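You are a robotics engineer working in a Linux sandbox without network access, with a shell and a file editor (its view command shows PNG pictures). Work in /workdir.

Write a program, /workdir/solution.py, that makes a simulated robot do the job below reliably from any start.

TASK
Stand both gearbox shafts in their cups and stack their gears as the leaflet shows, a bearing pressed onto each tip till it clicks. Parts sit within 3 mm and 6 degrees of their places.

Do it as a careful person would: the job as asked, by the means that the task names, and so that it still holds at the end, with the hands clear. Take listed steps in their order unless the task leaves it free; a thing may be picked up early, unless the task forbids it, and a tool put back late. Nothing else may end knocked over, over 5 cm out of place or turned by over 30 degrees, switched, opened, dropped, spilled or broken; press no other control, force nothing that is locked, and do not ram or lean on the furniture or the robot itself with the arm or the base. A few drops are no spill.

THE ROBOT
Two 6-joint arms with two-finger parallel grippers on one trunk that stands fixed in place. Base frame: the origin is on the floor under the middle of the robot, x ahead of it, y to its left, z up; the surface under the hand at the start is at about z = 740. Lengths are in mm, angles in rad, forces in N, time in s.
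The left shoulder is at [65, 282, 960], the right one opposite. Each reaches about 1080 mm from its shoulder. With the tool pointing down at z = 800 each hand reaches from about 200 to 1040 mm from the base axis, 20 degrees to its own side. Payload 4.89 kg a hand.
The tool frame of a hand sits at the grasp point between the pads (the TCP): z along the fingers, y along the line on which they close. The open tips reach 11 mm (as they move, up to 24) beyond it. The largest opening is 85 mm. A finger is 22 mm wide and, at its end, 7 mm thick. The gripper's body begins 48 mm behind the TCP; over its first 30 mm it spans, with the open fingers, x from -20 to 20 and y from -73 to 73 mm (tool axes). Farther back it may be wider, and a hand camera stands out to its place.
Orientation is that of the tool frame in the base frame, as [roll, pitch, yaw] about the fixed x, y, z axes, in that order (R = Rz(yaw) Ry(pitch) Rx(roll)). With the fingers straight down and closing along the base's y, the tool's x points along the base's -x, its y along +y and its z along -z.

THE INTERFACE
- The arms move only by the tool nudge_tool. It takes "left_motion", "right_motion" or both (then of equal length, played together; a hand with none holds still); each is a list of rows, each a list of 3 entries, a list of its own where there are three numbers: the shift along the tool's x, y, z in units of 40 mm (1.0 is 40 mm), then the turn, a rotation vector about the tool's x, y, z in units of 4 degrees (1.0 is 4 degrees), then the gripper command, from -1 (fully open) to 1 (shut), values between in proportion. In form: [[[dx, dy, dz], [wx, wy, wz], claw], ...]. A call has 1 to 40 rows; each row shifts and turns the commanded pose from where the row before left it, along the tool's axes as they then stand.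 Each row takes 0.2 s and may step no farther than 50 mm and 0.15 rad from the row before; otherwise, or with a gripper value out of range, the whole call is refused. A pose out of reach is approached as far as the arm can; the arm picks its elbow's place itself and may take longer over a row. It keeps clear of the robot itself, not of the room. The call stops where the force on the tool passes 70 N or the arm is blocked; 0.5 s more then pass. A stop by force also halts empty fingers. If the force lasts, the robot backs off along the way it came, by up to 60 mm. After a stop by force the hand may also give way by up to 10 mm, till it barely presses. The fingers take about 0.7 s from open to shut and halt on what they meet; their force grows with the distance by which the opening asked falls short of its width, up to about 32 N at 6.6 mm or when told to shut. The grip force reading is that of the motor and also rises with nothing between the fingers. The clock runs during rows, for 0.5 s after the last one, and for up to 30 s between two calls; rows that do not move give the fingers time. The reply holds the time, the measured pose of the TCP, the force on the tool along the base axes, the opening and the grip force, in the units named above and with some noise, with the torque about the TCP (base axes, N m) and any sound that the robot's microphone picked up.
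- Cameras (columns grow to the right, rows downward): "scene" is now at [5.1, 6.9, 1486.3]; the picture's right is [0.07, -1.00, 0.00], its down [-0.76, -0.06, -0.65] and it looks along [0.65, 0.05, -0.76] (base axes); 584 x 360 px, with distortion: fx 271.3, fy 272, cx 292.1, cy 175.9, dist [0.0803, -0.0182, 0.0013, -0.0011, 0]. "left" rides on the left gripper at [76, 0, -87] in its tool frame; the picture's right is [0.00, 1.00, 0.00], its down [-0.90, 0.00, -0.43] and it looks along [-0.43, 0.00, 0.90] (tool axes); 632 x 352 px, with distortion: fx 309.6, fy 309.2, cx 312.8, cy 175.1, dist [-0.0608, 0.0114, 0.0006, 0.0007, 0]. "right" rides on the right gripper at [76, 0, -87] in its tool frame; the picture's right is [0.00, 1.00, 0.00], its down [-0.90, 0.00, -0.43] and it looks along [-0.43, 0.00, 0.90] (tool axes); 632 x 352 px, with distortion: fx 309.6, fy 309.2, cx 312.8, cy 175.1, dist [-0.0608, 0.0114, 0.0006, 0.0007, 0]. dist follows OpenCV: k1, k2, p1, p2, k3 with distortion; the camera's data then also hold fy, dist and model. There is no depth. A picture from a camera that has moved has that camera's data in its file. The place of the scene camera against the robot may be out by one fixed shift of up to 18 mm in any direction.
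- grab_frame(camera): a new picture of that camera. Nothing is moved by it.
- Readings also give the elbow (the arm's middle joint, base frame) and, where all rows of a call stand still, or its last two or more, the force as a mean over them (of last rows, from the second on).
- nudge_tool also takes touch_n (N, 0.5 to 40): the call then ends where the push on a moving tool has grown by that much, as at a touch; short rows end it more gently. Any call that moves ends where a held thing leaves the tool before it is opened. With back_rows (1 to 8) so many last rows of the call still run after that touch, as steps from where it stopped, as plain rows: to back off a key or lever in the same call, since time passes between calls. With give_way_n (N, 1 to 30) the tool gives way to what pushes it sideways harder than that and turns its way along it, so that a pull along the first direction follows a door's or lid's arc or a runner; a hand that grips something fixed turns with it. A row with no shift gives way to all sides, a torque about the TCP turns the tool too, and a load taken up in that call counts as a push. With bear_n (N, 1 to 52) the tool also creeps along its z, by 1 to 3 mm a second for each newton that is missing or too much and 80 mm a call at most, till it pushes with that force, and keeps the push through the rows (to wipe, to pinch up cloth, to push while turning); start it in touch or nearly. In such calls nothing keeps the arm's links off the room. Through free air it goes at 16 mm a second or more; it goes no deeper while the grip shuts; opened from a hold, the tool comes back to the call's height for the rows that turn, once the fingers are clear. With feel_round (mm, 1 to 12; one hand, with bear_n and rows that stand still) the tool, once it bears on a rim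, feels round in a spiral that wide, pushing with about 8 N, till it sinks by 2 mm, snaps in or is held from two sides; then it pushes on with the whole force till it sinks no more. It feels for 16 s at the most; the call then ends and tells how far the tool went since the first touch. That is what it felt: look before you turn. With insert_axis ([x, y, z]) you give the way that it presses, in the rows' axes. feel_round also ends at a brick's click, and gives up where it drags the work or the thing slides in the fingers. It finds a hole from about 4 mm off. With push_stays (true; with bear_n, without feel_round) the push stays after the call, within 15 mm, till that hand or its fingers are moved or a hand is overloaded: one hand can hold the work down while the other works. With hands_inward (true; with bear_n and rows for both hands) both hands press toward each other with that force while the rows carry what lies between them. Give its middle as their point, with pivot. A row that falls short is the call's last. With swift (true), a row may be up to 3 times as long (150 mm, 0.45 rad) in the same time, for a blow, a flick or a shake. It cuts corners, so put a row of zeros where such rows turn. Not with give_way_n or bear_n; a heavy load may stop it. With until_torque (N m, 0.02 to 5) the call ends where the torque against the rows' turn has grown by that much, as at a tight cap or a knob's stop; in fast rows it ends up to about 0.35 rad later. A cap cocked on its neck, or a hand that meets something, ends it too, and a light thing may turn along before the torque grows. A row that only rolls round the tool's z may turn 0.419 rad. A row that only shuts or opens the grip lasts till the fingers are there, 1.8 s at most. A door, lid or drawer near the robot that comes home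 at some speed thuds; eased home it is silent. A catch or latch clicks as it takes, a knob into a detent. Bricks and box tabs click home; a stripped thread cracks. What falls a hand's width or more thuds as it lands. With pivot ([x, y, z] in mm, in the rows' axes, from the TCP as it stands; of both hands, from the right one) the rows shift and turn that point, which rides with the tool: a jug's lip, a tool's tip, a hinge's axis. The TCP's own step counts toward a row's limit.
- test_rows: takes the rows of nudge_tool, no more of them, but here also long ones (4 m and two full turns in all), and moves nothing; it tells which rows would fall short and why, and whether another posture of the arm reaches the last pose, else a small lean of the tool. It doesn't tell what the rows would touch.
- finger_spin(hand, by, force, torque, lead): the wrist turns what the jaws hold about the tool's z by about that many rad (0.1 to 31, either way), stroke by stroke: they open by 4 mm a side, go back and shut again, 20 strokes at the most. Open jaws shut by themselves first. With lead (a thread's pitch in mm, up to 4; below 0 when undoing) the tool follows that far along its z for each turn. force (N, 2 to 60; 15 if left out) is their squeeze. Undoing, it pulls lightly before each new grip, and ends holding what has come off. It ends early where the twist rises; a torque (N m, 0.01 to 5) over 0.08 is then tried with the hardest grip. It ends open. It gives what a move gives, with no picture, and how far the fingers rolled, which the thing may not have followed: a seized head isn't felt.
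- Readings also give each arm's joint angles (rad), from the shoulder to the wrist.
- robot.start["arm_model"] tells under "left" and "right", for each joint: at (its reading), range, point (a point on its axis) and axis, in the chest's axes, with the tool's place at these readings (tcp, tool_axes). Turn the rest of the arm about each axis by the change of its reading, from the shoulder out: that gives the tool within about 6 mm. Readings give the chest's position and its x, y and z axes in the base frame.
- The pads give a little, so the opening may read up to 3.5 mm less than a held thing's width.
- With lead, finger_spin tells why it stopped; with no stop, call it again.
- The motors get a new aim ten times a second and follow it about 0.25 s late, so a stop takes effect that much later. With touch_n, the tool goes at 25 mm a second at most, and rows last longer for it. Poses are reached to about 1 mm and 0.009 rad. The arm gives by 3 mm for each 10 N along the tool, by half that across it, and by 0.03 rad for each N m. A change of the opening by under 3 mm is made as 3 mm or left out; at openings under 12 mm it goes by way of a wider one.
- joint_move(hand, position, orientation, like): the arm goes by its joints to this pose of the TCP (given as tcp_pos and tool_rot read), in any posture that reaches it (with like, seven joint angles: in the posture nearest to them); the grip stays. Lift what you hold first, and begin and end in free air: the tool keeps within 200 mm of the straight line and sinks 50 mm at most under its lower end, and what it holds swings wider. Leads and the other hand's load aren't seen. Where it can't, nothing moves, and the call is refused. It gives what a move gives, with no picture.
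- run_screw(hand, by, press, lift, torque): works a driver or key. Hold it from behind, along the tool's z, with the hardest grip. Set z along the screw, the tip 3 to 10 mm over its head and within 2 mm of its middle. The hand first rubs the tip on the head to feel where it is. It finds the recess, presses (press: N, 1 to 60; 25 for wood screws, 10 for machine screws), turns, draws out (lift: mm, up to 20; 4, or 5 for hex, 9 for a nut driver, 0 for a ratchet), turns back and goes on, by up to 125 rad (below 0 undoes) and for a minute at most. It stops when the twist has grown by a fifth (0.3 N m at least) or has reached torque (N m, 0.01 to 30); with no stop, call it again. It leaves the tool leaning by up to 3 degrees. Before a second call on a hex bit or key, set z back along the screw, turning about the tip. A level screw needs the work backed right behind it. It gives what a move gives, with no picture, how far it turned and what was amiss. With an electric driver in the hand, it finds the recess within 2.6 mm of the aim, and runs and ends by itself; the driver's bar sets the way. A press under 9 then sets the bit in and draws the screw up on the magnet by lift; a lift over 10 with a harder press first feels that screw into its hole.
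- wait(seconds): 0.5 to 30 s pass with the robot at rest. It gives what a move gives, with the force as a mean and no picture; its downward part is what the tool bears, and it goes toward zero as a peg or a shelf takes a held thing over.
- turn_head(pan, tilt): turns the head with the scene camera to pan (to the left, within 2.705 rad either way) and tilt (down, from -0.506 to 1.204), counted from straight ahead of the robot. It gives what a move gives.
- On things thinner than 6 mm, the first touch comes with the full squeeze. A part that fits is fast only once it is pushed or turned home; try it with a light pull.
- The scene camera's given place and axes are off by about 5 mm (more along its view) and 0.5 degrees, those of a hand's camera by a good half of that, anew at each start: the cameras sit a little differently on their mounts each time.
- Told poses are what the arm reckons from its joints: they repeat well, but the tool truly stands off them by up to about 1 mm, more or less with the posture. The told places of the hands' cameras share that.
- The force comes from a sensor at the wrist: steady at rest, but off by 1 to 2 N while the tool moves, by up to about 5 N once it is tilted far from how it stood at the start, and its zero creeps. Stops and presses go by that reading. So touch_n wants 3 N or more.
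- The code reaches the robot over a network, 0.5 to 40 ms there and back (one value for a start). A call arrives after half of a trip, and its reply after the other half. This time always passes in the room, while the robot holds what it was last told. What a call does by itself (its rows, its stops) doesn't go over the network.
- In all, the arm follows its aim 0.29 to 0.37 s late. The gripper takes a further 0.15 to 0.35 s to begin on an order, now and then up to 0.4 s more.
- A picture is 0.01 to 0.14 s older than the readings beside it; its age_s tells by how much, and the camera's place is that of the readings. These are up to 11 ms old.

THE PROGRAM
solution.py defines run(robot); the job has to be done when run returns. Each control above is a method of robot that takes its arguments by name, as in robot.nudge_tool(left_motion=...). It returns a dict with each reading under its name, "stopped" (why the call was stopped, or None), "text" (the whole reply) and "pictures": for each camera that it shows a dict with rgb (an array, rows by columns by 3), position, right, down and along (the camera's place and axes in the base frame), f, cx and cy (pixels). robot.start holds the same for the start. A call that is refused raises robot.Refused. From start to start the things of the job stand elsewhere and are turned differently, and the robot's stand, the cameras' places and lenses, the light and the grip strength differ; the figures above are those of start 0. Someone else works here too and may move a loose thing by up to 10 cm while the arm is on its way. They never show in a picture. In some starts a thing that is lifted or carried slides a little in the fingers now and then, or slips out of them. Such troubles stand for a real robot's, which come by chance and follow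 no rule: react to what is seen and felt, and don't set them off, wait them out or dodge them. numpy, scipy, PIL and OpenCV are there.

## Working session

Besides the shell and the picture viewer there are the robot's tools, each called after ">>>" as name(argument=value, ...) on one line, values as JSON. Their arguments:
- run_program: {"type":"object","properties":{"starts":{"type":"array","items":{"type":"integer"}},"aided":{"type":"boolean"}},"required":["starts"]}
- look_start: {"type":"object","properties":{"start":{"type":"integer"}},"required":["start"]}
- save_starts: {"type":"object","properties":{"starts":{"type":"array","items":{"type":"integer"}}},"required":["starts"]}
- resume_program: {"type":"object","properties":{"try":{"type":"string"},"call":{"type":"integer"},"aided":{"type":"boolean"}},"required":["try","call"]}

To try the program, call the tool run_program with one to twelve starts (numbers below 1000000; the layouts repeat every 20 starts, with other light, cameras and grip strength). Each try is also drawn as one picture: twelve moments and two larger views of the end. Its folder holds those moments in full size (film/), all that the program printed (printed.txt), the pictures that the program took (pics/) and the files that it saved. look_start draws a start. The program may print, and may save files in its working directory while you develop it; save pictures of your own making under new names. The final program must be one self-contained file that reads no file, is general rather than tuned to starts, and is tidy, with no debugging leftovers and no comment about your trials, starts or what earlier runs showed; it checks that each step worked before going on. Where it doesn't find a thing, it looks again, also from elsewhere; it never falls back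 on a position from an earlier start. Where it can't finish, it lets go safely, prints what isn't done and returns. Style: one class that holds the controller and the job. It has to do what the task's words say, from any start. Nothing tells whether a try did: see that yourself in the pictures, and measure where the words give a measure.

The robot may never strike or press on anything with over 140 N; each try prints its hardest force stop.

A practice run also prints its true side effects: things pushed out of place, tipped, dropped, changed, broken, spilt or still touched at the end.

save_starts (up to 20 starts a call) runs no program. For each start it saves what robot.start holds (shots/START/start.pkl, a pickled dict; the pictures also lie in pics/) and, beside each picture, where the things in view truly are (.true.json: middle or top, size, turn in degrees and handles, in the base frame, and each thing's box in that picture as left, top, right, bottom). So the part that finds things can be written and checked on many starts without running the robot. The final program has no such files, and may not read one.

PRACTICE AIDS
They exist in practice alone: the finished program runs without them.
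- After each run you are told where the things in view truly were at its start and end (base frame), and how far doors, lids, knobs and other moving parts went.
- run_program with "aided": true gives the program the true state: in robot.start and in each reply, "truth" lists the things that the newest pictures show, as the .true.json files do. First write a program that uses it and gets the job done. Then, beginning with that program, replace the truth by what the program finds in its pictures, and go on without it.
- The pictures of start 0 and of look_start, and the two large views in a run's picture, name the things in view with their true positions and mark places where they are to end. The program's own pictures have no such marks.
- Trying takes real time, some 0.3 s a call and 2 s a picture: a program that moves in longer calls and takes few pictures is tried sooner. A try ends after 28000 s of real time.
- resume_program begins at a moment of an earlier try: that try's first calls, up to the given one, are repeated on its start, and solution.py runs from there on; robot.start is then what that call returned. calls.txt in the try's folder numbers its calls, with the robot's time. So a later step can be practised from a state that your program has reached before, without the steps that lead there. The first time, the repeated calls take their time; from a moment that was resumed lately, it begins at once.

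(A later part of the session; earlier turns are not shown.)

```bash
cd /workdir && cut -c1-190 runs/017_start1/log.txt
```

```text
[5] find_stand left -> None [730.  -19.2 793. ] 
[38] touch left [734.9  35.4 813. ] 40 26 -> 792.8  
[38] calibrate left -> [735.  -19.6 792.8] [array([ 72.9,  -0.2, -84.8]), array([ 76.,   0., -87.])] 8s
[73] touch right [735.1 -75.1 812.8] 40 26 -> 792.9  
[73] calibrate right -> [735.1 -20.1 792.9] [array([ 72.9,  -0.2, -84.8]), array([ 74.6,   3. , -88.9])] 7s
[101] survey (-225,-65,95) (120,360) -> ..  
[101] notice .. -> None missing []
      <pinion shaft [866.7  61.1 760.9] lean[-92.  -0.] s0.42 err[ 2.7 -0.9 -1.1]/92>
      <flanged shaft [ 868.2 -101.   760.8] lean[92.   0.1] s0.46 err[ 2.2  1.  -2.2]/92>
      <bearing [779.9 182.3 753.4] lean[0. 0.] s0.77>
      <thrust washer [645.2 180.4 763.6] lean[0. 0.] s0.70 err[ 0.2  0.4 -0.4]>
      <thrust washer [645.1 240.4 764. ] lean[0. 0.] s0.69 err[ 0.1  0.4 -0. ]>
      <collar [629.4 -87.6 752.6] lean[0. 0.] s0.66 err[ 0.4  0.4 -0.4]>
      <bearing [ 812.3 -157.5  753.4] lean[0. 0.] s0.71>
      <thrust washer [ 645.3 -219.5  763.8] lean[0. 0.] s0.72>
      <thrust washer [645.3 120.3 763.5] lean[0. 0.] s0.64 err[ 0.3  0.3 -0.5]>
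      <large drilled gear [ 883.1 -324.6  754.6] lean[0. 0.] s0.41 err[ 0.1  0.4 -0.4]>
      <collar [494.5 140.2 743.4] lean[0. 0.] s0.68 err[ 0.5  0.2 -0.6]>
      <thrust washer [ 645.4 -159.5  763.7] lean[0. 0.] s0.71 err[ 0.4  0.5 -0.3]>
      <small gear [720.  295.5 754.6] lean[0. 0.] s0.37 err[-0.   0.5 -0.4]>
      <steel necked gear [ 730.5 -166.4  758.3] lean[0. 0.] s0.37 err[ 0.5  0.6 -0.7]>
      <bush [ 516.9 -343.4  744.8] lean[0. 0.] s0.65 err[-0.1  0.6 -1.2]>
      <blue necked gear [720.2 220.5 758.4] lean[0. 0.] s0.39 err[ 0.2  0.5 -0.6]>
      <plain gear [ 747.1 -366.6  754.7] lean[0. 0.] s0.34 err[ 0.1  0.4 -0.3]>
      <drilled gear [689.3 132.3 754.2] lean[0. 0.] s0.35 err[ 0.3  0.3 -0.8]>
      <large plain gear [ 805.2 -249.6  754.1] lean[0. 0.] s0.39 err[ 0.2  0.4 -0.9]> 24s
[101] ===== 0 pinion shaft t 162.8
[115] touch left [865.9  39.9 783.7] 22 0 90.0 -> 774.7  
[121] touch left [864.7 113.4 775.2] 22 0 90.0 -> 769.1  
[121] inspect_shaft <pinion shaft [866.7  61.1 760.9] lean[-92.  -0.] s0.42 err[ 1.7 -0.9 -1.1]/92> -> (<pinion shaft [865.6  62.3 762.8] lean[-89.7  -1.3] s0.44 err[0.6 0.3 0.8]/92>,(v,v)) 
[121] plan_grasp  -> <yaw 90 lean[-47.   -0.7] open 36 room 5.8 cost 0.0 z 776.3>  
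[127] last_look  -> <pinion shaft [865.2  64.5 762.8] lean[-89.7  -1. ] s0.39 err[1.2 2.5 0.8]/92>  
[129] pick  -> True <pinion shaft [865.6  64.7 779. ] lean[-89.7  -1.5] s0.00 err[-0.4  2.7 -0. ]/92> in hand [-0.9  0.  18.8] 
[133] follow_load v -> None <pinion shaft [735.   35.1 859.9] lean[-0.2  0.1] s0.00 err[-1.   0.1 -0.1]/2> in hand [ 0.5 -0.  20.3] 
[133] follow_stand v -> True [735.2 -19.9 792.8] 
[136] enter 0 0 -29 10 -> (0,0)  
[144] touch left [735.1  35.1 894.8] 22 0 0.1 -> 880.1  
[144] excess left pinion shaft 0 -> -0.7  
[144] ===== 1 flanged shaft t 256.6
[160] touch right [866.2 -74.7 786.7] 22 0 -90.0 -> 779.1  
[166] touch right [ 865.9 -153.7  774.9] 22 0 -90.0 -> 769.5  
[166] inspect_shaft <flanged shaft [ 868.2 -101.   760.8] lean[92.   0.1] s0.46 err[ 2.2  1.  -2.2]/92> -> (<flanged shaft [ 866.2 -102.4  763.8] lean[90.4 -0.2] s0.67 err[ 0.2 -0.4  0.8]/92
[166] plan_grasp  -> <yaw -90 lean[47.  -0.1] open 36 room 7.7 cost 0.0 z 777.2>  
[172] last_look  -> <flanged shaft [ 865.8 -102.   763.8] lean[90.4  2.3] s0.50 err[ 1.8 -0.   0.8]/92>  
[174] pick  -> True <flanged shaft [ 865.9 -101.3  779.9] lean[90.4 -0.1] s0.00 err[-0.1 -0.3  0.9]/92> in hand [ 1.2  0.  20.7] 
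[178] follow_load v -> None <flanged shaft [735.2 -75.4 861.6] lean[0.1 0.1] s0.00 err[-0.8  0.6  0.6]/2> in hand [ 1.3 -0.  20.8] 
[178] follow_stand v -> True [735.3 -19.5 792.8] 
[180] enter 1 0 -29 10 -> (0,0)  
[188] touch right [735.2 -74.5 894.8] 22 0 -0.1 -> 880.4  
[188] excess right flanged shaft 1 -> -0.4  
[188] ===== 2 thrust washer t 330.1
[198] inspect_ring <thrust washer [645.3 120.3 763.5] lean[0. 0.] s0.64 err[ 0.3  0.3 -0.5]> -> (<thrust washer [645.2 120.4 763.9] lean[0. 0.] s0.84 err[ 0.2  0.4 -0.1]>,(v,v))  
[198] plan_grasp  -> <yaw 0 lean[ 0. -0.] open 37 room 4.0 cost 0.0 z 783.3>  
[204] last_look  -> <thrust washer [645.2 120.5 763.9] lean[0. 0.] s0.54 err[ 0.2  0.5 -0.1]>  
[207] pick  -> True <thrust washer [645.4 120.4 779.8] lean[-0.2 -0. ] s0.00 err[ 0.4  0.4 -0.2]> in hand [-0.3  0.  20.2] 
[211] follow_load v -> None <thrust washer [735.9  35.5 892.3] lean[-0.2 -0. ] s0.00 err[ 0.9  0.5 -0.7]> in hand [-0.7  0.  20.2] 
[211] follow_stand v -> True [734.9 -19.5 792.8] 
[213] enter 0 88 22.8 6 -> (0,0)  
[220] touch left [734.8  35.5 894.8] 83 19.5 0.1 -> None  
[220] excess left thrust washer 0 -> 0  
[220] ===== 3 drilled gear t 385.2
[229] inspect_ring <drilled gear [689.3 132.3 754.2] lean[0. 0.] s0.35 err[ 0.3  0.3 -0.8]> -> (<drilled gear [689.  132.4 754.6] lean[0. 0.] s0.48 err[ 0.   0.4 -0.4]>,(v,v))  
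[229] plan_grasp  -> <yaw 0 lean[ 0. -0.] open 53 room 3.2 cost 1.2 z 772.2>  
[235] last_look  -> <drilled gear [689.7 132.6 754.6] lean[0. 0.] s0.55 err[ 0.7  0.6 -0.4]>  
[237] pick  -> True <drilled gear [689.8 131.6 771. ] lean[-0.2 -0. ] s0.00 err[ 0.8  0.6 -0. ]> in hand [-1.   0.  17.7] 
[241] follow_load v -> None <drilled gear [734.7  35.4 897.6] lean[-0.2 -0. ] s0.00 err[ 0.7  0.4 -0.4]> in hand [-0.9 -0.  17.7] 
[241] follow_stand v -> True [734.7 -19.4 792.8] 
[244]       feel left 50.8 h 71.1 F [-0.6, -0.5, -0.3] [0.08, -0.03, -0.01] <drilled gear [734.4  35.2 869.9] lean[-0.2 -0. ] s0.00 err[ 0.4  0.2 -0.1]/1> in hand [-0.9 -0.  17.7]
[244] enter 0 88 20.3 6 -> (0,0)  
[252] touch left [734.5  35.6 894.8] 82.0 19.5 0.1 -> 819.8  
[252] excess left drilled gear 0 -> -1.0  
[252] ===== 4 thrust washer t 433.6
[261] inspect_ring <thrust washer [645.2 180.4 763.6] lean[0. 0.] s0.70 err[ 0.2  0.4 -0.4]> -> (<thrust washer [645.1 180.5 764.2] lean[0. 0.] s0.88 err[0.1 0.5 0.2]>,(v,v))  
[261] plan_grasp  -> <yaw 0 lean[ 0. -0.] open 37 room 3.9 cost 0.0 z 783.6>  
[267] last_look  -> <thrust washer [645.3 180.4 764.2] lean[0. 0.] s0.61 err[0.3 0.4 0.2]>  
[269] pick  -> True <thrust washer [645.2 179.5 779.9] lean[-0.2 -0. ] s0.00 err[ 0.2  0.5 -1.1]/2> in hand [-0.3  0.  20.7] 
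[273] follow_load v -> None <thrust washer [734.6  35.3 892.2] lean[-0.2 -0. ] s0.00 err[ 0.6  0.3 -0.8]/2> in hand [-0.5 -0.  20.7] 
[273] follow_stand v -> True [735.  -19.6 792.8] 
[275] enter 0 88 31.0 6 -> (0,0)  
[283] touch left [734.8  35.4 894.8] 80.0 19.5 0.2 -> 821.8  
[283] excess left thrust washer 0 -> -1.0  
[283] ===== 5 blue necked gear t 481.8
[292] inspect_ring <blue necked gear [720.2 220.5 758.4] lean[0. 0.] s0.39 err[ 0.2  0.5 -0.6]> -> (<blue necked gear [720.1 220.5 758. ] lean[0. 0.] s0.47 err[ 0.1  0.5 -1. ]>,(v,v))  
[292] plan_grasp  -> <yaw 0 lean[ 0. -0.] open 48 room 3.9 cost 1.5 z 773.4>  
[298] last_look  -> <blue necked gear [721.1 220.3 758. ] lean[0. 0.] s0.36 err[ 1.1  0.3 -1. ]>  
[300] pick  -> True <blue necked gear [721.5 220.2 774. ] lean[-0.2 -0. ] s0.00 err[ 1.5  0.2 -1. ]> in hand [-1.2  0.  14.8] 
[304] follow_load v -> None <blue necked gear [734.8  36.  901.2] lean[-0.2 -0. ] s0.00 err[ 0.8 -0.  -0.8]> in hand [-1.1 -0.1 14.8] 
[304] follow_stand v -> True [734.7 -19.2 792.8] 
[307]       feel left 37.3 h 70.3 F [-0.1, -0.2, 1.0] [0.05, 0.05, 0.01] <blue necked gear [735.3  35.7 873.1] lean[-0.2 -0. ] s0.00 err[ 1.3  0.7 -0.9]> in hand [-1.1 -0.1 14.8]
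[307] enter 0 88 33.0 6 -> (0,0)  
[311]       feel left 37.7 h 70.7 F [0.0, -0.3, 0.5] [0.07, 0.06, 0.01] <blue necked gear [734.5  36.  873.5] lean[-0.2 -0.1] s0.00 err[ 1.5  1.  -0.5]/1> in hand [-1.1 -0.1 14.8]
[315]       feel left 37.1 h 70.1 F [0.0, -0.4, 0.4] [0.06, -0.01, 0.0] <blue necked gear [734.9  35.7 872.9] lean[-0.2  0. ] s0.00 err[ 0.9  0.7 -1.1]/1> in hand [-1.1 -0.1 14.8]
[319]       feel left 37.3 h 70.3 F [-0.2, -0.1, -0.1] [0.01, -0.06, -0.01] <blue necked gear [734.9  35.6 873.1] lean[-0.3 -0.2] s0.00 err[ 0.9 -0.4 -0.9]/2> in hand [-1.1 -0.1 14.8]
[319] mesh_keys 0 33.0 (0,0) -> None  
[327] touch left [734.5  35.8 894.8] 60.0 19.5 0.2 -> 841.5  
[327] excess left blue necked gear 0 -> -1.3  
[327] ===== 6 collar t 546.1
[336] inspect_ring <collar [494.5 140.2 743.4] lean[0. 0.] s0.68 err[ 0.5  0.2 -0.6]> -> (<collar [494.1 140.3 743.4] lean[0. 0.] s0.81 err[ 0.1  0.3 -0.6]>,(v,v))  
[336] plan_grasp  -> <yaw 0 lean[ 0. -0.] open 33 room 4.8 cost 4.5 z 766.1>  
[342] last_look  -> <collar [494.7 140.4 743.4] lean[0. 0.] s0.60 err[ 0.7  0.4 -0.6]>  
[344] pick  -> True <collar [494.7 139.8 759.7] lean[0. 0.] s0.00 err[ 0.7 -0.2 -0.3]> in hand [-0.6  0.  22.7] 
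[348] follow_load v -> None <collar [735.   36.4 895.3] lean[0. 0.] s0.00 err[ 1.   0.4 -0.7]> in hand [-1.   0.  22.7] 
[348] follow_stand v -> True [734.9 -19.3 792.8] 
[351] enter 0 88 53.0 6 -> (0,0)  
[359] touch left [734.7  35.7 894.8] 52.0 19.5 0.2 -> 849.5  
[359] excess left collar 0 -> -1.3  
[359] ===== 7 small gear t 593.8
[368] inspect_ring <small gear [720.  295.5 754.6] lean[0. 0.] s0.37 err[-0.   0.5 -0.4]> -> (<small gear [719.9 295.6 754.7] lean[0. 0.] s0.56 err[-0.1  0.6 -0.3]>,(v,v))  
[368] plan_grasp  -> <yaw 0 lean[ 0. -0.] open 41 room 3.4 cost 0.1 z 773.8>  
[374] last_look  -> <small gear [720.4 295.5 754.7] lean[0. 0.] s0.59 err[ 0.4  0.5 -0.3]>  
[376] pick  -> True <small gear [720.5 295.6 770.8] lean[0. 0.] s0.00 err[ 0.5  0.6 -0.2]> in hand [-0.5  0.  19.4] 
[380] follow_load v -> None <small gear [734.3  36.  897.1] lean[0. 0.] s0.00 err[ 0.3  0.  -0.9]> in hand [-0.5 -0.  19.4] 
[380] follow_stand v -> True [734.7 -19.4 792.8] 
[383]       feel left 9.9 h 70.9 F [-0.1, -0.7, 0.6] [0.1, -0.05, 0.02] <small gear [734.7  35.7 869.7] lean[0. 0.] s0.00 err[ 0.7 -0.3 -0.3]> in hand [-0.5 -0.  19.4]
[383] enter 0 88 61.0 6 -> (0,0)  
[387] mesh_keys 0 61.0 (0,0) -> None  
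[395] touch left [734.5  35.6 894.8] 40.0 19.5 0.2 -> 861.6  
[395] excess left small gear 0 -> -1.2  
[395] ===== 8 thrust washer t 646.6
[404] inspect_ring <thrust washer [645.1 240.4 764. ] lean[0. 0.] s0.69 err[ 0.1  0.4 -0. ]> -> (<thrust washer [644.8 240.3 764.2] lean[0. 0.] s0.89 err[-0.2  0.3  0.2]>,(v,v))  
[404] plan_grasp  -> <yaw 0 lean[ 0. -0.] open 37 room 4.0 cost 0.0 z 783.7>  
[410] last_look  -> <thrust washer [645.  240.3 764.2] lean[0. 0.] s0.63 err[0.  0.3 0.2]>  
[412] pick  -> True <thrust washer [644.6 240.5 779.9] lean[-0.1 -0. ] s0.00 err[-0.4  0.5 -0.1]> in hand [-0.1  0.  20. ] 
[416] follow_load v -> None <thrust washer [734.3  35.7 891.7] lean[-0.1 -0. ] s0.00 err[ 0.3  0.7 -0.3]> in hand [-0.4  0.  20. ] 
[416] follow_stand v -> True [734.7 -19.4 792.8] 
[418] enter 0 88 73.0 6 -> (0,0)  
[426] touch left [734.6  35.6 894.8] 38.0 19.5 0.1 -> 863.6  
[426] excess left thrust washer 0 -> -1.2  
[426] ===== 9 bush t 690.7
[436] inspect_ring <bush [ 516.9 -343.4  744.8] lean[0. 0.] s0.65 err[-0.1  0.6 -1.2]> -> (<bush [ 516.9 -343.6  744.9] lean[0. 0.] s0.84 err[-0.1  0.4 -1.1]>,(v,v))  
[436] plan_grasp  -> <yaw 0 lean[ 0. -0.] open 31 room 3.9 cost 1.5 z 765.8>  
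[442] last_look  -> None  
[444] pick  -> False  
[453] inspect_ring <bush [ 516.9 -343.6  744.9] lean[0. 0.] s0.84> -> (None,(v,v))  
[453] notice (v,v) -> None missing []
      <bearing [779.9 182.3 753.4] lean[0. 0.] s0.77>
      <collar [629.4 -87.6 752.6] lean[0. 0.] s0.66 err[ 0.4  0.4 -0.4]>
      <bearing [ 812.3 -157.5  753.4] lean[0. 0.] s0.71>
      <thrust washer [ 645.3 -219.5  763.8] lean[0. 0.] s0.72 err[ 0.3  0.5 -0.2]>
      <large drilled gear [ 883.1 -324.6  754.6] lean[0. 0.] s0.41 err[ 0.1  0.4 -0.4]>
      <thrust washer [ 645.4 -159.5  763.7] lean[0. 0.] s0.71 err[ 0.4  0.5 -0.3]>
      <steel necked gear [ 730.5 -166.4  758.3] lean[0. 0.] s0.37 err[ 0.5  0.6 -0.7]>
      <plain gear [ 747.1 -366.6  754.7] lean[0. 0.] s0.34 err[ 0.1  0.4 -0.3]>
      <large plain gear [ 805.2 -249.6  754.1] lean[0. 0.] s0.39 err[ 0.2  0.4 -0.9]>
      <bush [ 559.7 -372.2  745.2] lean[0. 0.] s0.78 err[ 0.7 -0.2 -0.8]> 
[462] inspect_ring <bush [ 559.7 -372.2  745.2] lean[0. 0.] s0.78 err[ 0.7 -0.2 -0.8]> -> (<bush [ 559.4 -372.1  745.1] lean[0. 0.] s0.81 err[ 0.4 -0.1 -0.9]>,(v,v))  
[462] plan_grasp  -> <yaw 0 lean[ 0. -0.] open 31 room 4.2 cost 1.5 z 765.9>  
[468] last_look  -> <bush [ 559.7 -371.4  745.1] lean[0. 0.] s0.48 err[ 0.7  0.6 -0.9]>  
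[471] pick  -> True <bush [ 559.6 -372.6  761.4] lean[-0.2  0. ] s0.00 err[ 0.6  0.4 -0.6]> in hand [ 0.1  0.  20.8] 
[475] follow_load v -> None <bush [735.6 -73.8 895.7] lean[-0.2 -2.5] s0.00 err[ 1.6  0.2 -2.3]> in hand [-0.7  0.1 22.3] 
[475] follow_stand v -> True [734.9 -19.8 792.8] 
[478]       feel left 53.7 h 69.4 F [-0.8, 1.2, 1.0] [-0.15, -0.08, 0.05] <bush [735.  -74.5 868.2] lean[-0.2 -0.3] s0.00 err[ 2.   0.5 -2.8]> in hand [-0.7  0.1 22.3]
[478] enter 1 88 15.7 6 -> (0,0)  
[485] touch right [734.8 -74.8 894.8] 83 19.5 -0.0 -> None  
[485] excess right bush 1 -> 0  
[485] ===== 10 large drilled gear t 773.8
[494] inspect_ring <large drilled gear [ 883.1 -324.6  754.6] lean[0. 0.] s0.41 err[ 0.1  0.4 -0.4]> -> (<large drilled gear [ 883.2 -324.9  754.4] lean[0. 0.] s0.57 err[ 0.2  0.1 -0.6]>,(v,
[494] plan_grasp  -> <yaw 0 lean[ 0. -0.] open 70 room 4.8 cost 1.5 z 769.8>  
[500] last_look  -> <large drilled gear [ 883.3 -324.4  754.4] lean[0. 0.] s0.53 err[ 0.3  0.6 -0.6]>  
[502] pick  -> True <large drilled gear [ 883.4 -325.   770.7] lean[-0.1 -0. ] s0.00 err[ 0.4  0.  -0.3]> in hand [ 0.6  0.  16. ] 
[506] follow_load v -> None <large drilled gear [735.1 -74.1 896.4] lean[-0.1 -0. ] s0.00 err[ 0.1  0.9 -0.6]> in hand [ 0.6  0.2 16. ] 
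[506] follow_stand v -> True [735.1 -19.8 792.8] 
[508]       feel left 1.6 h 23.3 F [-0.8, 0.7, -1.4] [-0.11, -0.1, 0.02] <large drilled gear [735.6 -74.2 822.1] lean[-0.1 -0. ] s0.00 err[0.6 0.8 0.1]> in hand [ 0.6  0.2 16. ]
[508] enter 1 88 22.0 6 -> (0,0)  
[515] touch right [735.  -74.8 894.8] 83 19.5 -0.1 -> None  
[515] excess right large drilled gear 1 -> 0  
[515] ===== 11 thrust washer t 827.0
[524] inspect_ring <thrust washer [ 645.3 -219.5  763.8] lean[0. 0.] s0.72 err[ 0.3  0.5 -0.2]> -> (<thrust washer [ 645.4 -219.6  763.5] lean[0. 0.] s0.80 err[ 0.4  0.4 -0.5]>,(v,v))  
[524] plan_grasp  -> <yaw 0 lean[ 0. -0.] open 37 room 3.8 cost 0.0 z 782.9>  
[530] last_look  -> <thrust washer [ 645.4 -219.5  763.5] lean[0. 0.] s0.58 err[ 0.4  0.5 -0.5]>  
[532] pick  -> True <thrust washer [ 644.4 -219.9  779.9] lean[-0.1  0. ] s0.00 err[ 0.4  0.1 -0.1]> in hand [ 0.4  0.  19.1] 
[536] follow_load v -> None <thrust washer [735.2 -74.8 891.8] lean[-0.1  0. ] s0.00 err[ 0.2  0.2 -0.2]> in hand [ 0.2  0.1 19.1] 
[536] follow_stand v -> True [734.7 -20.  792.8] 
[539] enter 1 88 23.9 6 -> (0,0)  
[546] touch right [734.7 -75.  894.8] 83 19.5 -0.0 -> 810.5  
[546] excess right thrust washer 1 -> 0.7  
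[546] ===== 12 steel necked gear t 877.5
[555] inspect_ring <steel necked gear [ 730.5 -166.4  758.3] lean[0. 0.] s0.37 err[ 0.5  0.6 -0.7]> -> (<steel necked gear [ 730.  -166.6  758.6] lean[0. 0.] s0.49 err[ 0.   0.4 -0.4]>,(v,v)
[555] plan_grasp  -> <yaw 29 lean[ 0. -0.] open 51 room 3.2 cost 1.2 z 772.6>  
[561] last_look  -> <steel necked gear [ 730.1 -166.1  758.6] lean[0. 0.] s0.36 err[ 0.1  0.9 -0.4]>  
[563] pick  -> True <steel necked gear [ 730.1 -166.7  774.3] lean[0. 0.] s0.00 err[ 0.1  0.3 -0.7]> in hand [-0.3  0.  14.3] 
[567] follow_load v -> None <steel necked gear [734.9 -75.1 901.2] lean[-0.1  0.1] s0.00 err[ 0.9 -0.1  0.2]> in hand [-0.4  0.1 14.3] 
[567] follow_stand v -> True [734.9 -20.2 792.8] 
[570]       feel left 47.8 h 67.8 F [0.2, 1.3, 0.2] [-0.06, -0.08, 0.02] <steel necked gear [735.4 -75.  870.6] lean[-0.1  0.1] s0.00 err[ 0.4  0.  -0.4]> in hand [-0.4  0.1 14.3]
[570] enter 1 88 20.0 6 -> (0,0)  
[574]       feel left 49.1 h 69.1 F [0.1, 1.6, 0.5] [-0.07, -0.12, 0.01] <steel necked gear [735.3 -74.6 871.9] lean[-0.1  0.1] s0.00 err[ 0.3  0.4 -1.1]> in hand [-0.4  0.1 14.3]
[577] mesh_keys 1 20.0 (0,0) -> None  
[585] touch right [734.8 -75.2 894.8] 73.0 19.5 -0.1 -> 829.7  
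[585] excess right steel necked gear 1 -> -0.1  
[585] ===== 13 collar t 940.4
[594] inspect_ring <collar [629.4 -87.6 752.6] lean[0. 0.] s0.66 err[ 0.4  0.4 -0.4]> -> (<collar [629.  -87.7 752.9] lean[0. 0.] s0.84 err[ 0.   0.3 -0.1]>,(v,v))  
[594] plan_grasp  -> <yaw 0 lean[ 0. -0.] open 33 room 3.8 cost 3.0 z 774.6>  
[600] last_look  -> <collar [629.  -87.4 752.9] lean[0. 0.] s0.64 err[ 0.   0.6 -0.1]>  
[603] pick  -> True <collar [629.  -87.2 768.5] lean[-0.1 -0. ] s0.00 err[ 0.   0.8 -0.5]> in hand [-0.2  0.  22.5] 
[607] follow_load v -> None <collar [735.3 -75.2 895.3] lean[-0.1 -0. ] s0.00 err[ 0.3  0.8 -0.7]> in hand [-0.7  0.1 22.5] 
[607] follow_stand v -> True [734.4 -20.2 792.8] 
[609] enter 1 88 40.0 6 -> (0,0)  
[617] touch right [734.4 -75.2 894.8] 65.0 19.5 -0.0 -> 837.8  
[617] excess right collar 1 -> -0.0  
[617] ===== 14 plain gear t 988.6
[626] inspect_ring <plain gear [ 747.1 -366.6  754.7] lean[0. 0.] s0.34 err[ 0.1  0.4 -0.3]> -> (<plain gear [ 747.3 -366.7  754.4] lean[0. 0.] s0.37 err[ 0.3  0.3 -0.6]>,(v,v))  
[626] plan_grasp  -> <yaw -75 lean[ 0. -0.] open 56 room 4.1 cost 2.3 z 772.6>  
[632] last_look  -> <plain gear [ 747.3 -367.   754.4] lean[0. 0.] s0.37 err[ 0.3  0.  -0.6]>  
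[634] pick  -> True <plain gear [ 747.1 -367.3  770.7] lean[ 0.  -0.1] s0.00 err[ 0.1 -0.3 -0.3]> in hand [ 0.   0.  18.3] 
[638] follow_load v -> None <plain gear [734.8 -74.8 896.4] lean[ 0.1 -0.1] s0.00 err[ 0.8  0.2 -0.6]> in hand [ 0.1  0.2 18.3] 
[638] follow_stand v -> True [734.8 -20.3 792.8] 
[640] enter 1 88 48.0 6 -> (0,0)  
[640] mesh_keys 1 48.0 (0,0) -> None  
[648] touch right [734.7 -75.3 894.8] 53.0 19.5 -0.1 -> 850.0  
[648] excess right plain gear 1 -> 0.2  
[648] ===== 15 large plain gear t 1039.7
[657] inspect_ring <large plain gear [ 805.2 -249.6  754.1] lean[0. 0.] s0.39 err[ 0.2  0.4 -0.9]> -> (<large plain gear [ 805.3 -249.6  754.8] lean[0. 0.] s0.39 err[ 0.3  0.4 -0.2]>,(v,v)) 
[657] plan_grasp  -> <yaw 0 lean[ 0. -0.] open 61 room 3.6 cost 0.0 z 771.1>  
[663] last_look  -> <large plain gear [ 805.2 -249.5  754.8] lean[0. 0.] s0.44 err[ 0.2  0.5 -0.2]>  
[665] pick  -> True <large plain gear [ 805.1 -250.   770.3] lean[-0.3  0. ] s0.00 err[ 0.1 -0.   0.3]> in hand [ 0.4  0.  16.6] 
[669] follow_load v -> None <large plain gear [734.8 -75.2 897.2] lean[-0.3  0. ] s0.00 err[-0.2  0.8  0.2]> in hand [ 0.5  0.1 16.6] 
[669] follow_stand v -> True [734.8 -20.2 792.8] 
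[672]       feel left 11.1 h 71.1 F [-0.5, 0.7, 1.5] [-0.08, -0.09, 0.02] <large plain gear [735.7 -75.1 869.9] lean[-0.3  0. ] s0.00 err[ 0.7  0.9 -0.1]> in hand [ 0.5  0.1 16.6]
[672] enter 1 88 60.0 6 -> (0,0)  
[675] mesh_keys 1 60.0 (0,0) -> None  
[683] touch right [734.7 -75.2 894.8] 41.0 19.5 -0.1 -> 861.8  
[683] excess right large plain gear 1 -> -0.0  
[683] ===== 16 thrust washer t 1091.9
[692] inspect_ring <thrust washer [ 645.4 -159.5  763.7] lean[0. 0.] s0.71 err[ 0.4  0.5 -0.3]> -> (<thrust washer [ 645.1 -160.   763.9] lean[0. 0.] s0.84 err[ 0.1 -0.  -0.1]>,(v,v))  
[692] plan_grasp  -> <yaw 0 lean[ 0. -0.] open 37 room 3.5 cost 0.0 z 783.4>  
[698] last_look  -> <thrust washer [ 645.  -159.2  763.9] lean[0. 0.] s0.62 err[ 0.   0.8 -0.1]>  
[700] pick  -> True <thrust washer [ 645.  -159.7  780.3] lean[-0.3  0. ] s0.00 err[0.  0.3 0.3]> in hand [-0.2  0.  20. ] 
[704] follow_load v -> None <thrust washer [734.6 -75.1 892.1] lean[-0.3  0. ] s0.00 err[-0.4  0.9  0.1]> in hand [-0.3  0.1 20. ] 
[704] follow_stand v -> True [734.6 -20.3 792.8] 
[706] enter 1 88 72.0 6 -> (0,0)  
[714] touch right [734.5 -75.3 894.8] 39.0 19.5 -0.1 -> 863.8  
[714] excess right thrust washer 1 -> -0.0  
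[714] ===== 17 bearing t 1134.7
[724] inspect_ring <bearing [779.9 182.3 753.4] lean[0. 0.] s0.77> -> (<bearing [780.  182.4 753.6] lean[0. 0.] s0.86>,(v,v))  
[724] plan_grasp  -> <yaw 0 lean[ 0. -0.] open 41 room 3.1 cost 2.8 z 773.7>  
[730] last_look  -> <bearing [780.6 182.5 753.6] lean[0. 0.] s0.63>  
[732] pick  -> True <bearing [780.6 182.1 769.2] lean[-0.1 -0. ] s0.00> in hand [-0.   0.  20.8] 
[736] follow_load v -> None <bearing [734.2  34.7 896.4] lean[-0.1 -0. ] s0.00> in hand [ 0.1  0.  20.8] 
[736] follow_stand v -> True [734.5 -19.4 792.8] 
[738] enter 0 88 75.0 6 -> (0,0)  
[746] touch left [734.5  35.6 894.8] 28.0 19.5 0.0 -> 875.7  
[746] excess left bearing 0 -> 0.9  
[752] touch left [734.5  35.6 884.8] 16 17 0.0 -> 875.7  
[753]     ! snap stopped in row 13 (left hand): the force on the tool changed by as muc  [735.1, 35.0, 898.6]
[754] press_bearing left 0 -> None  
[754] ===== 18 bearing t 1195.2
[763] inspect_ring <bearing [ 812.3 -157.5  753.4] lean[0. 0.] s0.71> -> (<bearing [ 812.2 -157.8  753.1] lean[0. 0.] s0.84>,(v,v))  
[763] plan_grasp  -> <yaw 0 lean[ 0. -0.] open 41 room 4.3 cost 3.0 z 774.3>  
[769] last_look  -> <bearing [ 812.5 -157.4  753.1] lean[0. 0.] s0.64>  
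[771] pick  -> True <bearing [ 812.7 -157.6  769.3] lean[ 0.1 -0. ] s0.00> in hand [-0.1  0.  21. ] 
[775] follow_load v -> None <bearing [735.4 -73.8 895.9] lean[ 0.1 -0.1] s0.00> in hand [-0.   0.2 21. ] 
[775] follow_stand v -> True [734.8 -20.1 792.8] 
[777] enter 1 88 74.0 6 -> (0,0)  
[785] touch right [734.8 -75.1 894.8] 29.0 19.5 -0.0 -> 875.8  
[785] excess right bearing 1 -> 2.0  
[792] jog right bearing 1 73.0 22 -> None  
[798] touch right [734.8 -75.1 894.8] 29.0 19.5 -0.0 -> 875.7  
[798] excess right bearing 1 -> 1.9  
[805] jog right bearing 1 72.9 22 -> None  
[811] touch right [734.8 -75.1 894.8] 29.0 19.5 -0.0 -> 875.9  
[811] excess right bearing 1 -> 2.1  
[818] jog right bearing 1 73.1 -15 -> None  
[824] touch right [734.8 -75.1 894.8] 29.0 19.5 -0.0 -> 875.9  
[824] excess right bearing 1 -> 2.1  
[831] jog right bearing 1 73.1 30 -> None  
[837] touch right [734.8 -75.1 894.8] 29.0 19.5 -0.0 -> 875.7  
[837] excess right bearing 1 -> 1.9  
[844] jog right bearing 1 72.9 -22 -> None  
[850] touch right [734.8 -75.1 894.8] 29.0 19.5 -0.0 -> 875.9  
[850] excess right bearing 1 -> 2.1  
[857] jog right bearing 1 73.1 0 -> None  
```

```bash
cd /workdir && ls -la --time-style=full-iso runs/017_start1 runs/016_start1 | cut -c24- && ls runs/017_start1/pics | wc -l && tail -3 runs/017_start1/calls.txt | cut -c1-200; df -h . | tail -1
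```

```text
nt   4096 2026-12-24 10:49:53.153525507 +0000 .
nt   4096 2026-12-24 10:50:57.281527850 +0000 ..
nt     95 1970-01-01 00:00:00.000000000 +0000 calls.txt
nt   4096 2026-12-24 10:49:53.141525506 +0000 film
nt 965121 1970-01-01 00:00:00.000000000 +0000 film.png
nt   4096 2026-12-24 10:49:41.695029343 +0000 pics
nt   1141 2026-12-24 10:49:43.353525148 +0000 printed.txt
nt  61564 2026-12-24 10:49:26.205904276 +0000 solution.py



nt     4096 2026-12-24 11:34:30.333623355 +0000 .
nt     4096 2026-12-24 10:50:57.281527850 +0000 ..
nt    19822 1970-01-01 00:00:00.000000000 +0000 calls.txt
nt     4096 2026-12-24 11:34:30.233623352 +0000 film
nt  1430462 1970-01-01 00:00:00.000000000 +0000 film.png
nt    22159 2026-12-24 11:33:30.381621164 +0000 log.txt
nt    12288 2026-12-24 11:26:39.867423639 +0000 pics
nt       78 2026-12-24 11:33:35.130256538 +0000 printed.txt
nt 37607996 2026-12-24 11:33:35.130256538 +0000 rec.pkl
nt    61557 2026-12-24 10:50:57.293527851 +0000 solution.py
nt     6229 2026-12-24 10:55:31.304301674 +0000 state101.pkl
nt     6375 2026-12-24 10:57:33.117584754 +0000 state144.pkl
nt     6362 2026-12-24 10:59:25.872419263 +0000 state188.pkl
nt     6355 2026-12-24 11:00:57.582843997 +0000 state220.pkl
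nt     6341 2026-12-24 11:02:23.478735627 +0000 state252.pkl
nt     6327 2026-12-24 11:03:54.055143328 +0000 state283.pkl
nt     6313 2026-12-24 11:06:03.738217318 +0000 state327.pkl
nt     6299 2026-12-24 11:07:23.978358656 +0000 state359.pkl
nt     6285 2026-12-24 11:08:55.322389831 +0000 state395.pkl
nt     6271 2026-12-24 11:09:55.491177495 +0000 state426.pkl
nt     6425 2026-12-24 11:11:48.829573594 +0000 state485.pkl
nt     6411 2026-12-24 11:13:01.736895464 +0000 state515.pkl
nt     6364 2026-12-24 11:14:22.093579195 +0000 state546.pkl
nt     6347 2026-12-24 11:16:23.055192804 +0000 state585.pkl
nt     6333 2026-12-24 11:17:47.875411958 +0000 state617.pkl
nt     6316 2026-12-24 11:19:37.458234647 +0000 state648.pkl
nt     6296 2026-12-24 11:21:39.825784053 +0000 state683.pkl
nt     6279 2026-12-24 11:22:50.410680456 +0000 state714.pkl
nt     6254 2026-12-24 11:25:44.264464213 +0000 state754.pkl
224
857 1356.1 s nudge_tool
858 1357.4 s nudge_tool
859 1361.1 s nudge_tool
/dev/vda        252G  2.4G   79G   3% /
```

```bash
cd /workdir && cat > rp.py <<'E'
import pickle, cv2, numpy as np, sys
def load(run, pics=False):
    out=[]
    with open(f'runs/{run}/rec.pkl','rb') as f:
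        while True:
            try: out.append(pickle.load(f))
            except Exception: break
    return out
def dec(r):
    r=dict(r); r['pictures']={c:{**p,'rgb':cv2.imdecode(p['rgb'],1)} for c,p in r['pictures'].items()}; return r
if __name__=='__main__':
    R=load(sys.argv[1]); t=0
    for i in range(int(sys.argv[2]),int(sys.argv[3])+1):
        n,k,r=R[i]; h='left' if 'left_motion' in k or k.get('hand')=='left' else 'right'
        o={a:b for a,b in k.items() if 'motion' not in a}
        if 't' in r:
            print(i,h[0],len(k.get(h+'_motion',[])),o or '','dt %.1f'%(r['t']-t),r[h+'_tcp_pos'],r[h+'_tool_rot'],'w',r[h+'_grip_width'],'F',r[h+'_wrist_force'],r[h+'_torque'],(r['stopped'] or '')[:18],r.get('heard') or ''); t=r['t']
        else: print(i,n)
E
python rp.py 017_start1 219 253; python - <<'E'
from rp import *
R=load('017_start1'); print(R[243][2]['text']); print(R[753][2]['text']); print([ (len(r['pictures'])) for n,k,r in R[219:253]])
E
tail -1 runs/015_start*/calls.txt | grep nudge
```

```text
219 l 2  dt 378.7 [734.7, 35.4, 919.8] [-3.138, 0.0, 3.142] w 19.9 F [0.1, -0.4, 0.0] [0.06, 0.01, 0.01]  
220 l 29 {'touch_n': 4} dt 6.5 [734.8, 35.3, 835.2] [-3.138, 0.0, 3.142] w 19.9 F [0.3, -0.1, -0.2] [0.03, 0.04, 0.01]  
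221 l 5  dt 1.7 [734.8, 35.2, 924.1] [-3.138, 0.0, 3.142] w 19.9 F [0.5, -0.7, -0.6] [0.09, 0.09, 0.0]  
222 l 1  dt 1.7 [734.8, 35.2, 924.2] [-3.138, 0.0, 3.142] w 85.3 F [0.5, -0.5, -0.6] [0.08, 0.09, 0.0]  
223 l 3  dt 1.3 [713.9, 81.9, 924.4] [-3.136, 0.0, -3.14] w 85.3 F [0.2, -0.7, 0.1] [0.11, 0.01, -0.01]  
224 l 2  dt 1.0 [714.1, 82.3, 904.3] [-3.138, 0.0, 3.142] w 85.3 F [-0.2, -0.6, -0.3] [0.09, -0.02, 0.01]  
225 grab_frame
226 l 2  dt 1.2 [714.1, 82.6, 924.2] [-3.138, 0.0, 3.142] w 85.3 F [0.3, -0.1, -0.8] [0.03, 0.04, -0.02]  
227 l 4  dt 1.5 [714.2, 182.1, 924.3] [-3.136, 0.0, 3.142] w 85.3 F [-0.1, -0.9, -0.9] [0.14, -0.01, 0.0]  
228 l 2  dt 1.1 [714.0, 182.1, 904.1] [-3.138, 0.0, 3.142] w 85.3 F [-0.1, -0.9, 0.3] [0.12, -0.01, 0.0]  
229 grab_frame
230 l 1  dt 2.7 [714.0, 182.1, 904.1] [-3.138, 0.0, 3.142] w 53.1 F [-0.4, -0.7, -0.3] [0.1, -0.05, 0.0]  
231 l 2  dt 1.1 [714.1, 182.2, 924.5] [-3.138, 0.0, 3.142] w 53.1 F [0.0, -0.6, -0.5] [0.08, -0.01, -0.01]  
232 l 3  dt 1.3 [689.1, 132.6, 924.2] [-3.138, 0.0, -3.14] w 53.1 F [0.3, -0.2, -0.2] [0.03, 0.07, 0.0]  
233 l 6  dt 1.9 [688.8, 131.8, 802.0] [-3.138, 0.0, 3.142] w 53.1 F [-0.2, -0.5, -0.3] [0.07, -0.02, 0.02]  
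234 l 12 {'touch_n': 4} dt 3.1 [688.8, 131.9, 772.3] [-3.138, 0.0, 3.142] w 53.1 F [-0.1, -0.4, -0.2] [0.07, -0.01, 0.01]  
235 grab_frame
236 l 1  dt 2.0 [688.7, 132.0, 772.3] [-3.138, 0.0, 3.142] w 43.3 F [0.1, -0.5, -0.3] [0.07, 0.01, 0.01]  
237 l 7 {'touch_n': 12} dt 2.1 [688.8, 131.7, 788.7] [-3.138, 0.0, 3.142] w 43.3 F [0.4, -0.2, -1.8] [0.03, 0.07, -0.03]  
238 l 7  dt 2.1 [688.7, 132.2, 925.3] [-3.138, -0.002, -3.14] w 43.3 F [0.1, -0.7, -1.2] [0.09, 0.02, -0.01]  
239 l 4  dt 1.5 [733.8, 35.2, 925.2] [-3.138, 0.0, 3.142] w 43.3 F [-0.1, -0.2, -1.4] [0.01, 0.01, 0.0]  
240 l 2  dt 1.1 [733.8, 35.5, 915.3] [-3.138, 0.0, 3.142] w 43.3 F [-0.2, -0.3, -0.7] [0.03, -0.02, 0.01]  
241 grab_frame
242 l 2  dt 1.4 [734.2, 35.3, 910.2] [-3.138, 0.0, 3.142] w 43.3 F [0.0, -0.4, -0.8] [0.06, 0.0, 0.0]  
243 l 26 {'touch_n': 4} dt 2.5 [733.3, 35.3, 887.7] [-3.138, 0.0, 3.142] w 43.3 F [-0.3, -0.1, -0.2] [0.04, -0.01, 0.02] stopped in row 10  
244 l 18 {'touch_n': 4} dt 1.1 [733.5, 35.3, 887.6] [-3.138, 0.0, 3.142] w 43.3 F [-0.6, -0.5, -0.3] [0.08, -0.03, -0.01] stopped in row 3 ( 
245 l 1  dt 1.3 [733.5, 35.3, 887.6] [-3.138, 0.0, 3.142] w 53.5 F [-0.1, -0.4, -0.4] [0.05, -0.01, 0.0]  
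246 l 4  dt 1.4 [733.5, 35.0, 899.3] [-3.138, 0.0, 3.142] w 53.5 F [-0.1, 0.1, -0.9] [-0.01, 0.0, -0.01]  
247 l 3  dt 1.3 [733.3, 35.3, 925.4] [-3.138, 0.0, 3.142] w 53.5 F [0.2, -0.2, -0.8] [0.04, 0.04, -0.03]  
248 l 1  dt 1.5 [733.3, 35.3, 925.4] [-3.138, 0.0, 3.142] w 19.5 F [0.3, -0.1, -0.7] [0.02, 0.06, -0.03]  
249 l 2  dt 1.1 [734.2, 35.3, 925.3] [-3.138, 0.0, 3.142] w 19.5 F [-0.2, -0.5, -0.6] [0.07, -0.01, -0.03]  
250 l 2  dt 1.1 [734.3, 35.2, 919.1] [-3.138, 0.0, 3.142] w 19.5 F [0.2, -0.3, -0.4] [0.03, 0.04, 0.02]  
251 l 29 {'touch_n': 4} dt 6.2 [734.4, 35.2, 843.9] [-3.14, 0.0, 3.142] w 19.5 F [0.2, -0.9, 0.7] [0.14, 0.0, 0.0] stopped in row 28  
252 l 4 {'touch_n': 4} dt 1.1 [734.3, 35.2, 843.9] [-3.14, 0.0, 3.142] w 19.5 F [0.4, -0.8, 0.4] [0.13, 0.01, 0.0] stopped in row 3 ( 
253 l 5  dt 1.7 [734.6, 35.3, 925.3] [-3.138, 0.0, 3.142] w 19.5 F [0.1, -0.2, -1.2] [0.04, 0.02, -0.01]  
t: 417.5
left_tcp_pos: [733.3, 35.3, 887.7]
left_tool_rot: [-3.138, 0.0, 3.142]
left_wrist_force: [-0.3, -0.1, -0.2]
left_torque: [0.04, -0.01, 0.02]
left_grip_width: 43.3
left_grip_force: 26.8
left_joint angles: [0.344, 0.77, 0.0, 1.154, 1.925, 1.567, 0.346]
left_elbow: [336.1, 314.0, 1265.1]
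right_tcp_pos: [449.3, -500.2, 1023.9]
right_tool_rot: [-3.138, 0.004, 3.141]
right_wrist_force: [-0.4, 0.4, -0.6]
right_torque: [-0.05, -0.05, 0.01]
right_grip_width: 0.0
right_grip_force: 21.8
right_joint angles: [-0.546, -0.248, 0.0, 2.094, 1.852, 1.573, -0.546]
right_elbow: [-25.0, -360.0, 1372.0]
left joints allow a turn about the tool's z of: [3.316, -2.618]
chest position: [0.2, -0.1, 959.8]
chest axes: [[1.0, 0.0, 0.0], [0.0, 1.0, 0.0], [0.0, 0.0, 1.0]]
head pan, tilt: [0.009, 0.852]
stopped in row 10 (left hand): the force on the tool changed by as much as was asked; the commanded pose now lies on the row's line, as far along as the tool got
t: 1193.9
left_tcp_pos: [735.1, 35.0, 898.6]
left_tool_rot: [-3.14, 0.004, -3.14]
left_wrist_force: [-1.3, 0.3, 2.3]
left_torque: [0.02, 0.0, 0.01]
left_grip_width: 17.2
left_grip_force: 0.2
left_joint angles: [0.346, 0.763, 0.0, 1.138, 1.906, 1.571, 0.347]
left_elbow: [333.9, 313.9, 1266.8]
right_tcp_pos: [449.6, -499.5, 1023.1]
right_tool_rot: [3.14, -0.001, 3.138]
right_wrist_force: [-0.4, 0.5, -0.4]
right_torque: [-0.09, -0.06, 0.01]
right_grip_width: 19.9
right_grip_force: 0.1
right_joint angles: [-0.546, -0.243, 0.0, 2.091, 1.847, 1.571, -0.541]
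right_elbow: [-24.1, -360.9, 1372.0]
left joints allow a turn about the tool's z of: [3.316, -2.618]
chest position: [0.2, -0.1, 959.8]
chest axes: [[1.0, 0.0, 0.0], [0.0, 1.0, 0.0], [0.0, 0.0, 1.0]]
head pan, tilt: [0.009, 0.852]
heard: snap
stopped in row 13 (left hand): the force on the tool changed by as much as was asked; the commanded pose now lies on the row's line, as far along as the tool got
[0, 0, 0, 0, 0, 0, 1, 0, 0, 0, 1, 0, 0, 0, 0, 0, 1, 0, 0, 0, 0, 0, 1, 0, 0, 0, 0, 0, 0, 0, 0, 0, 0, 0]tail: option used in invalid context -- 1
```

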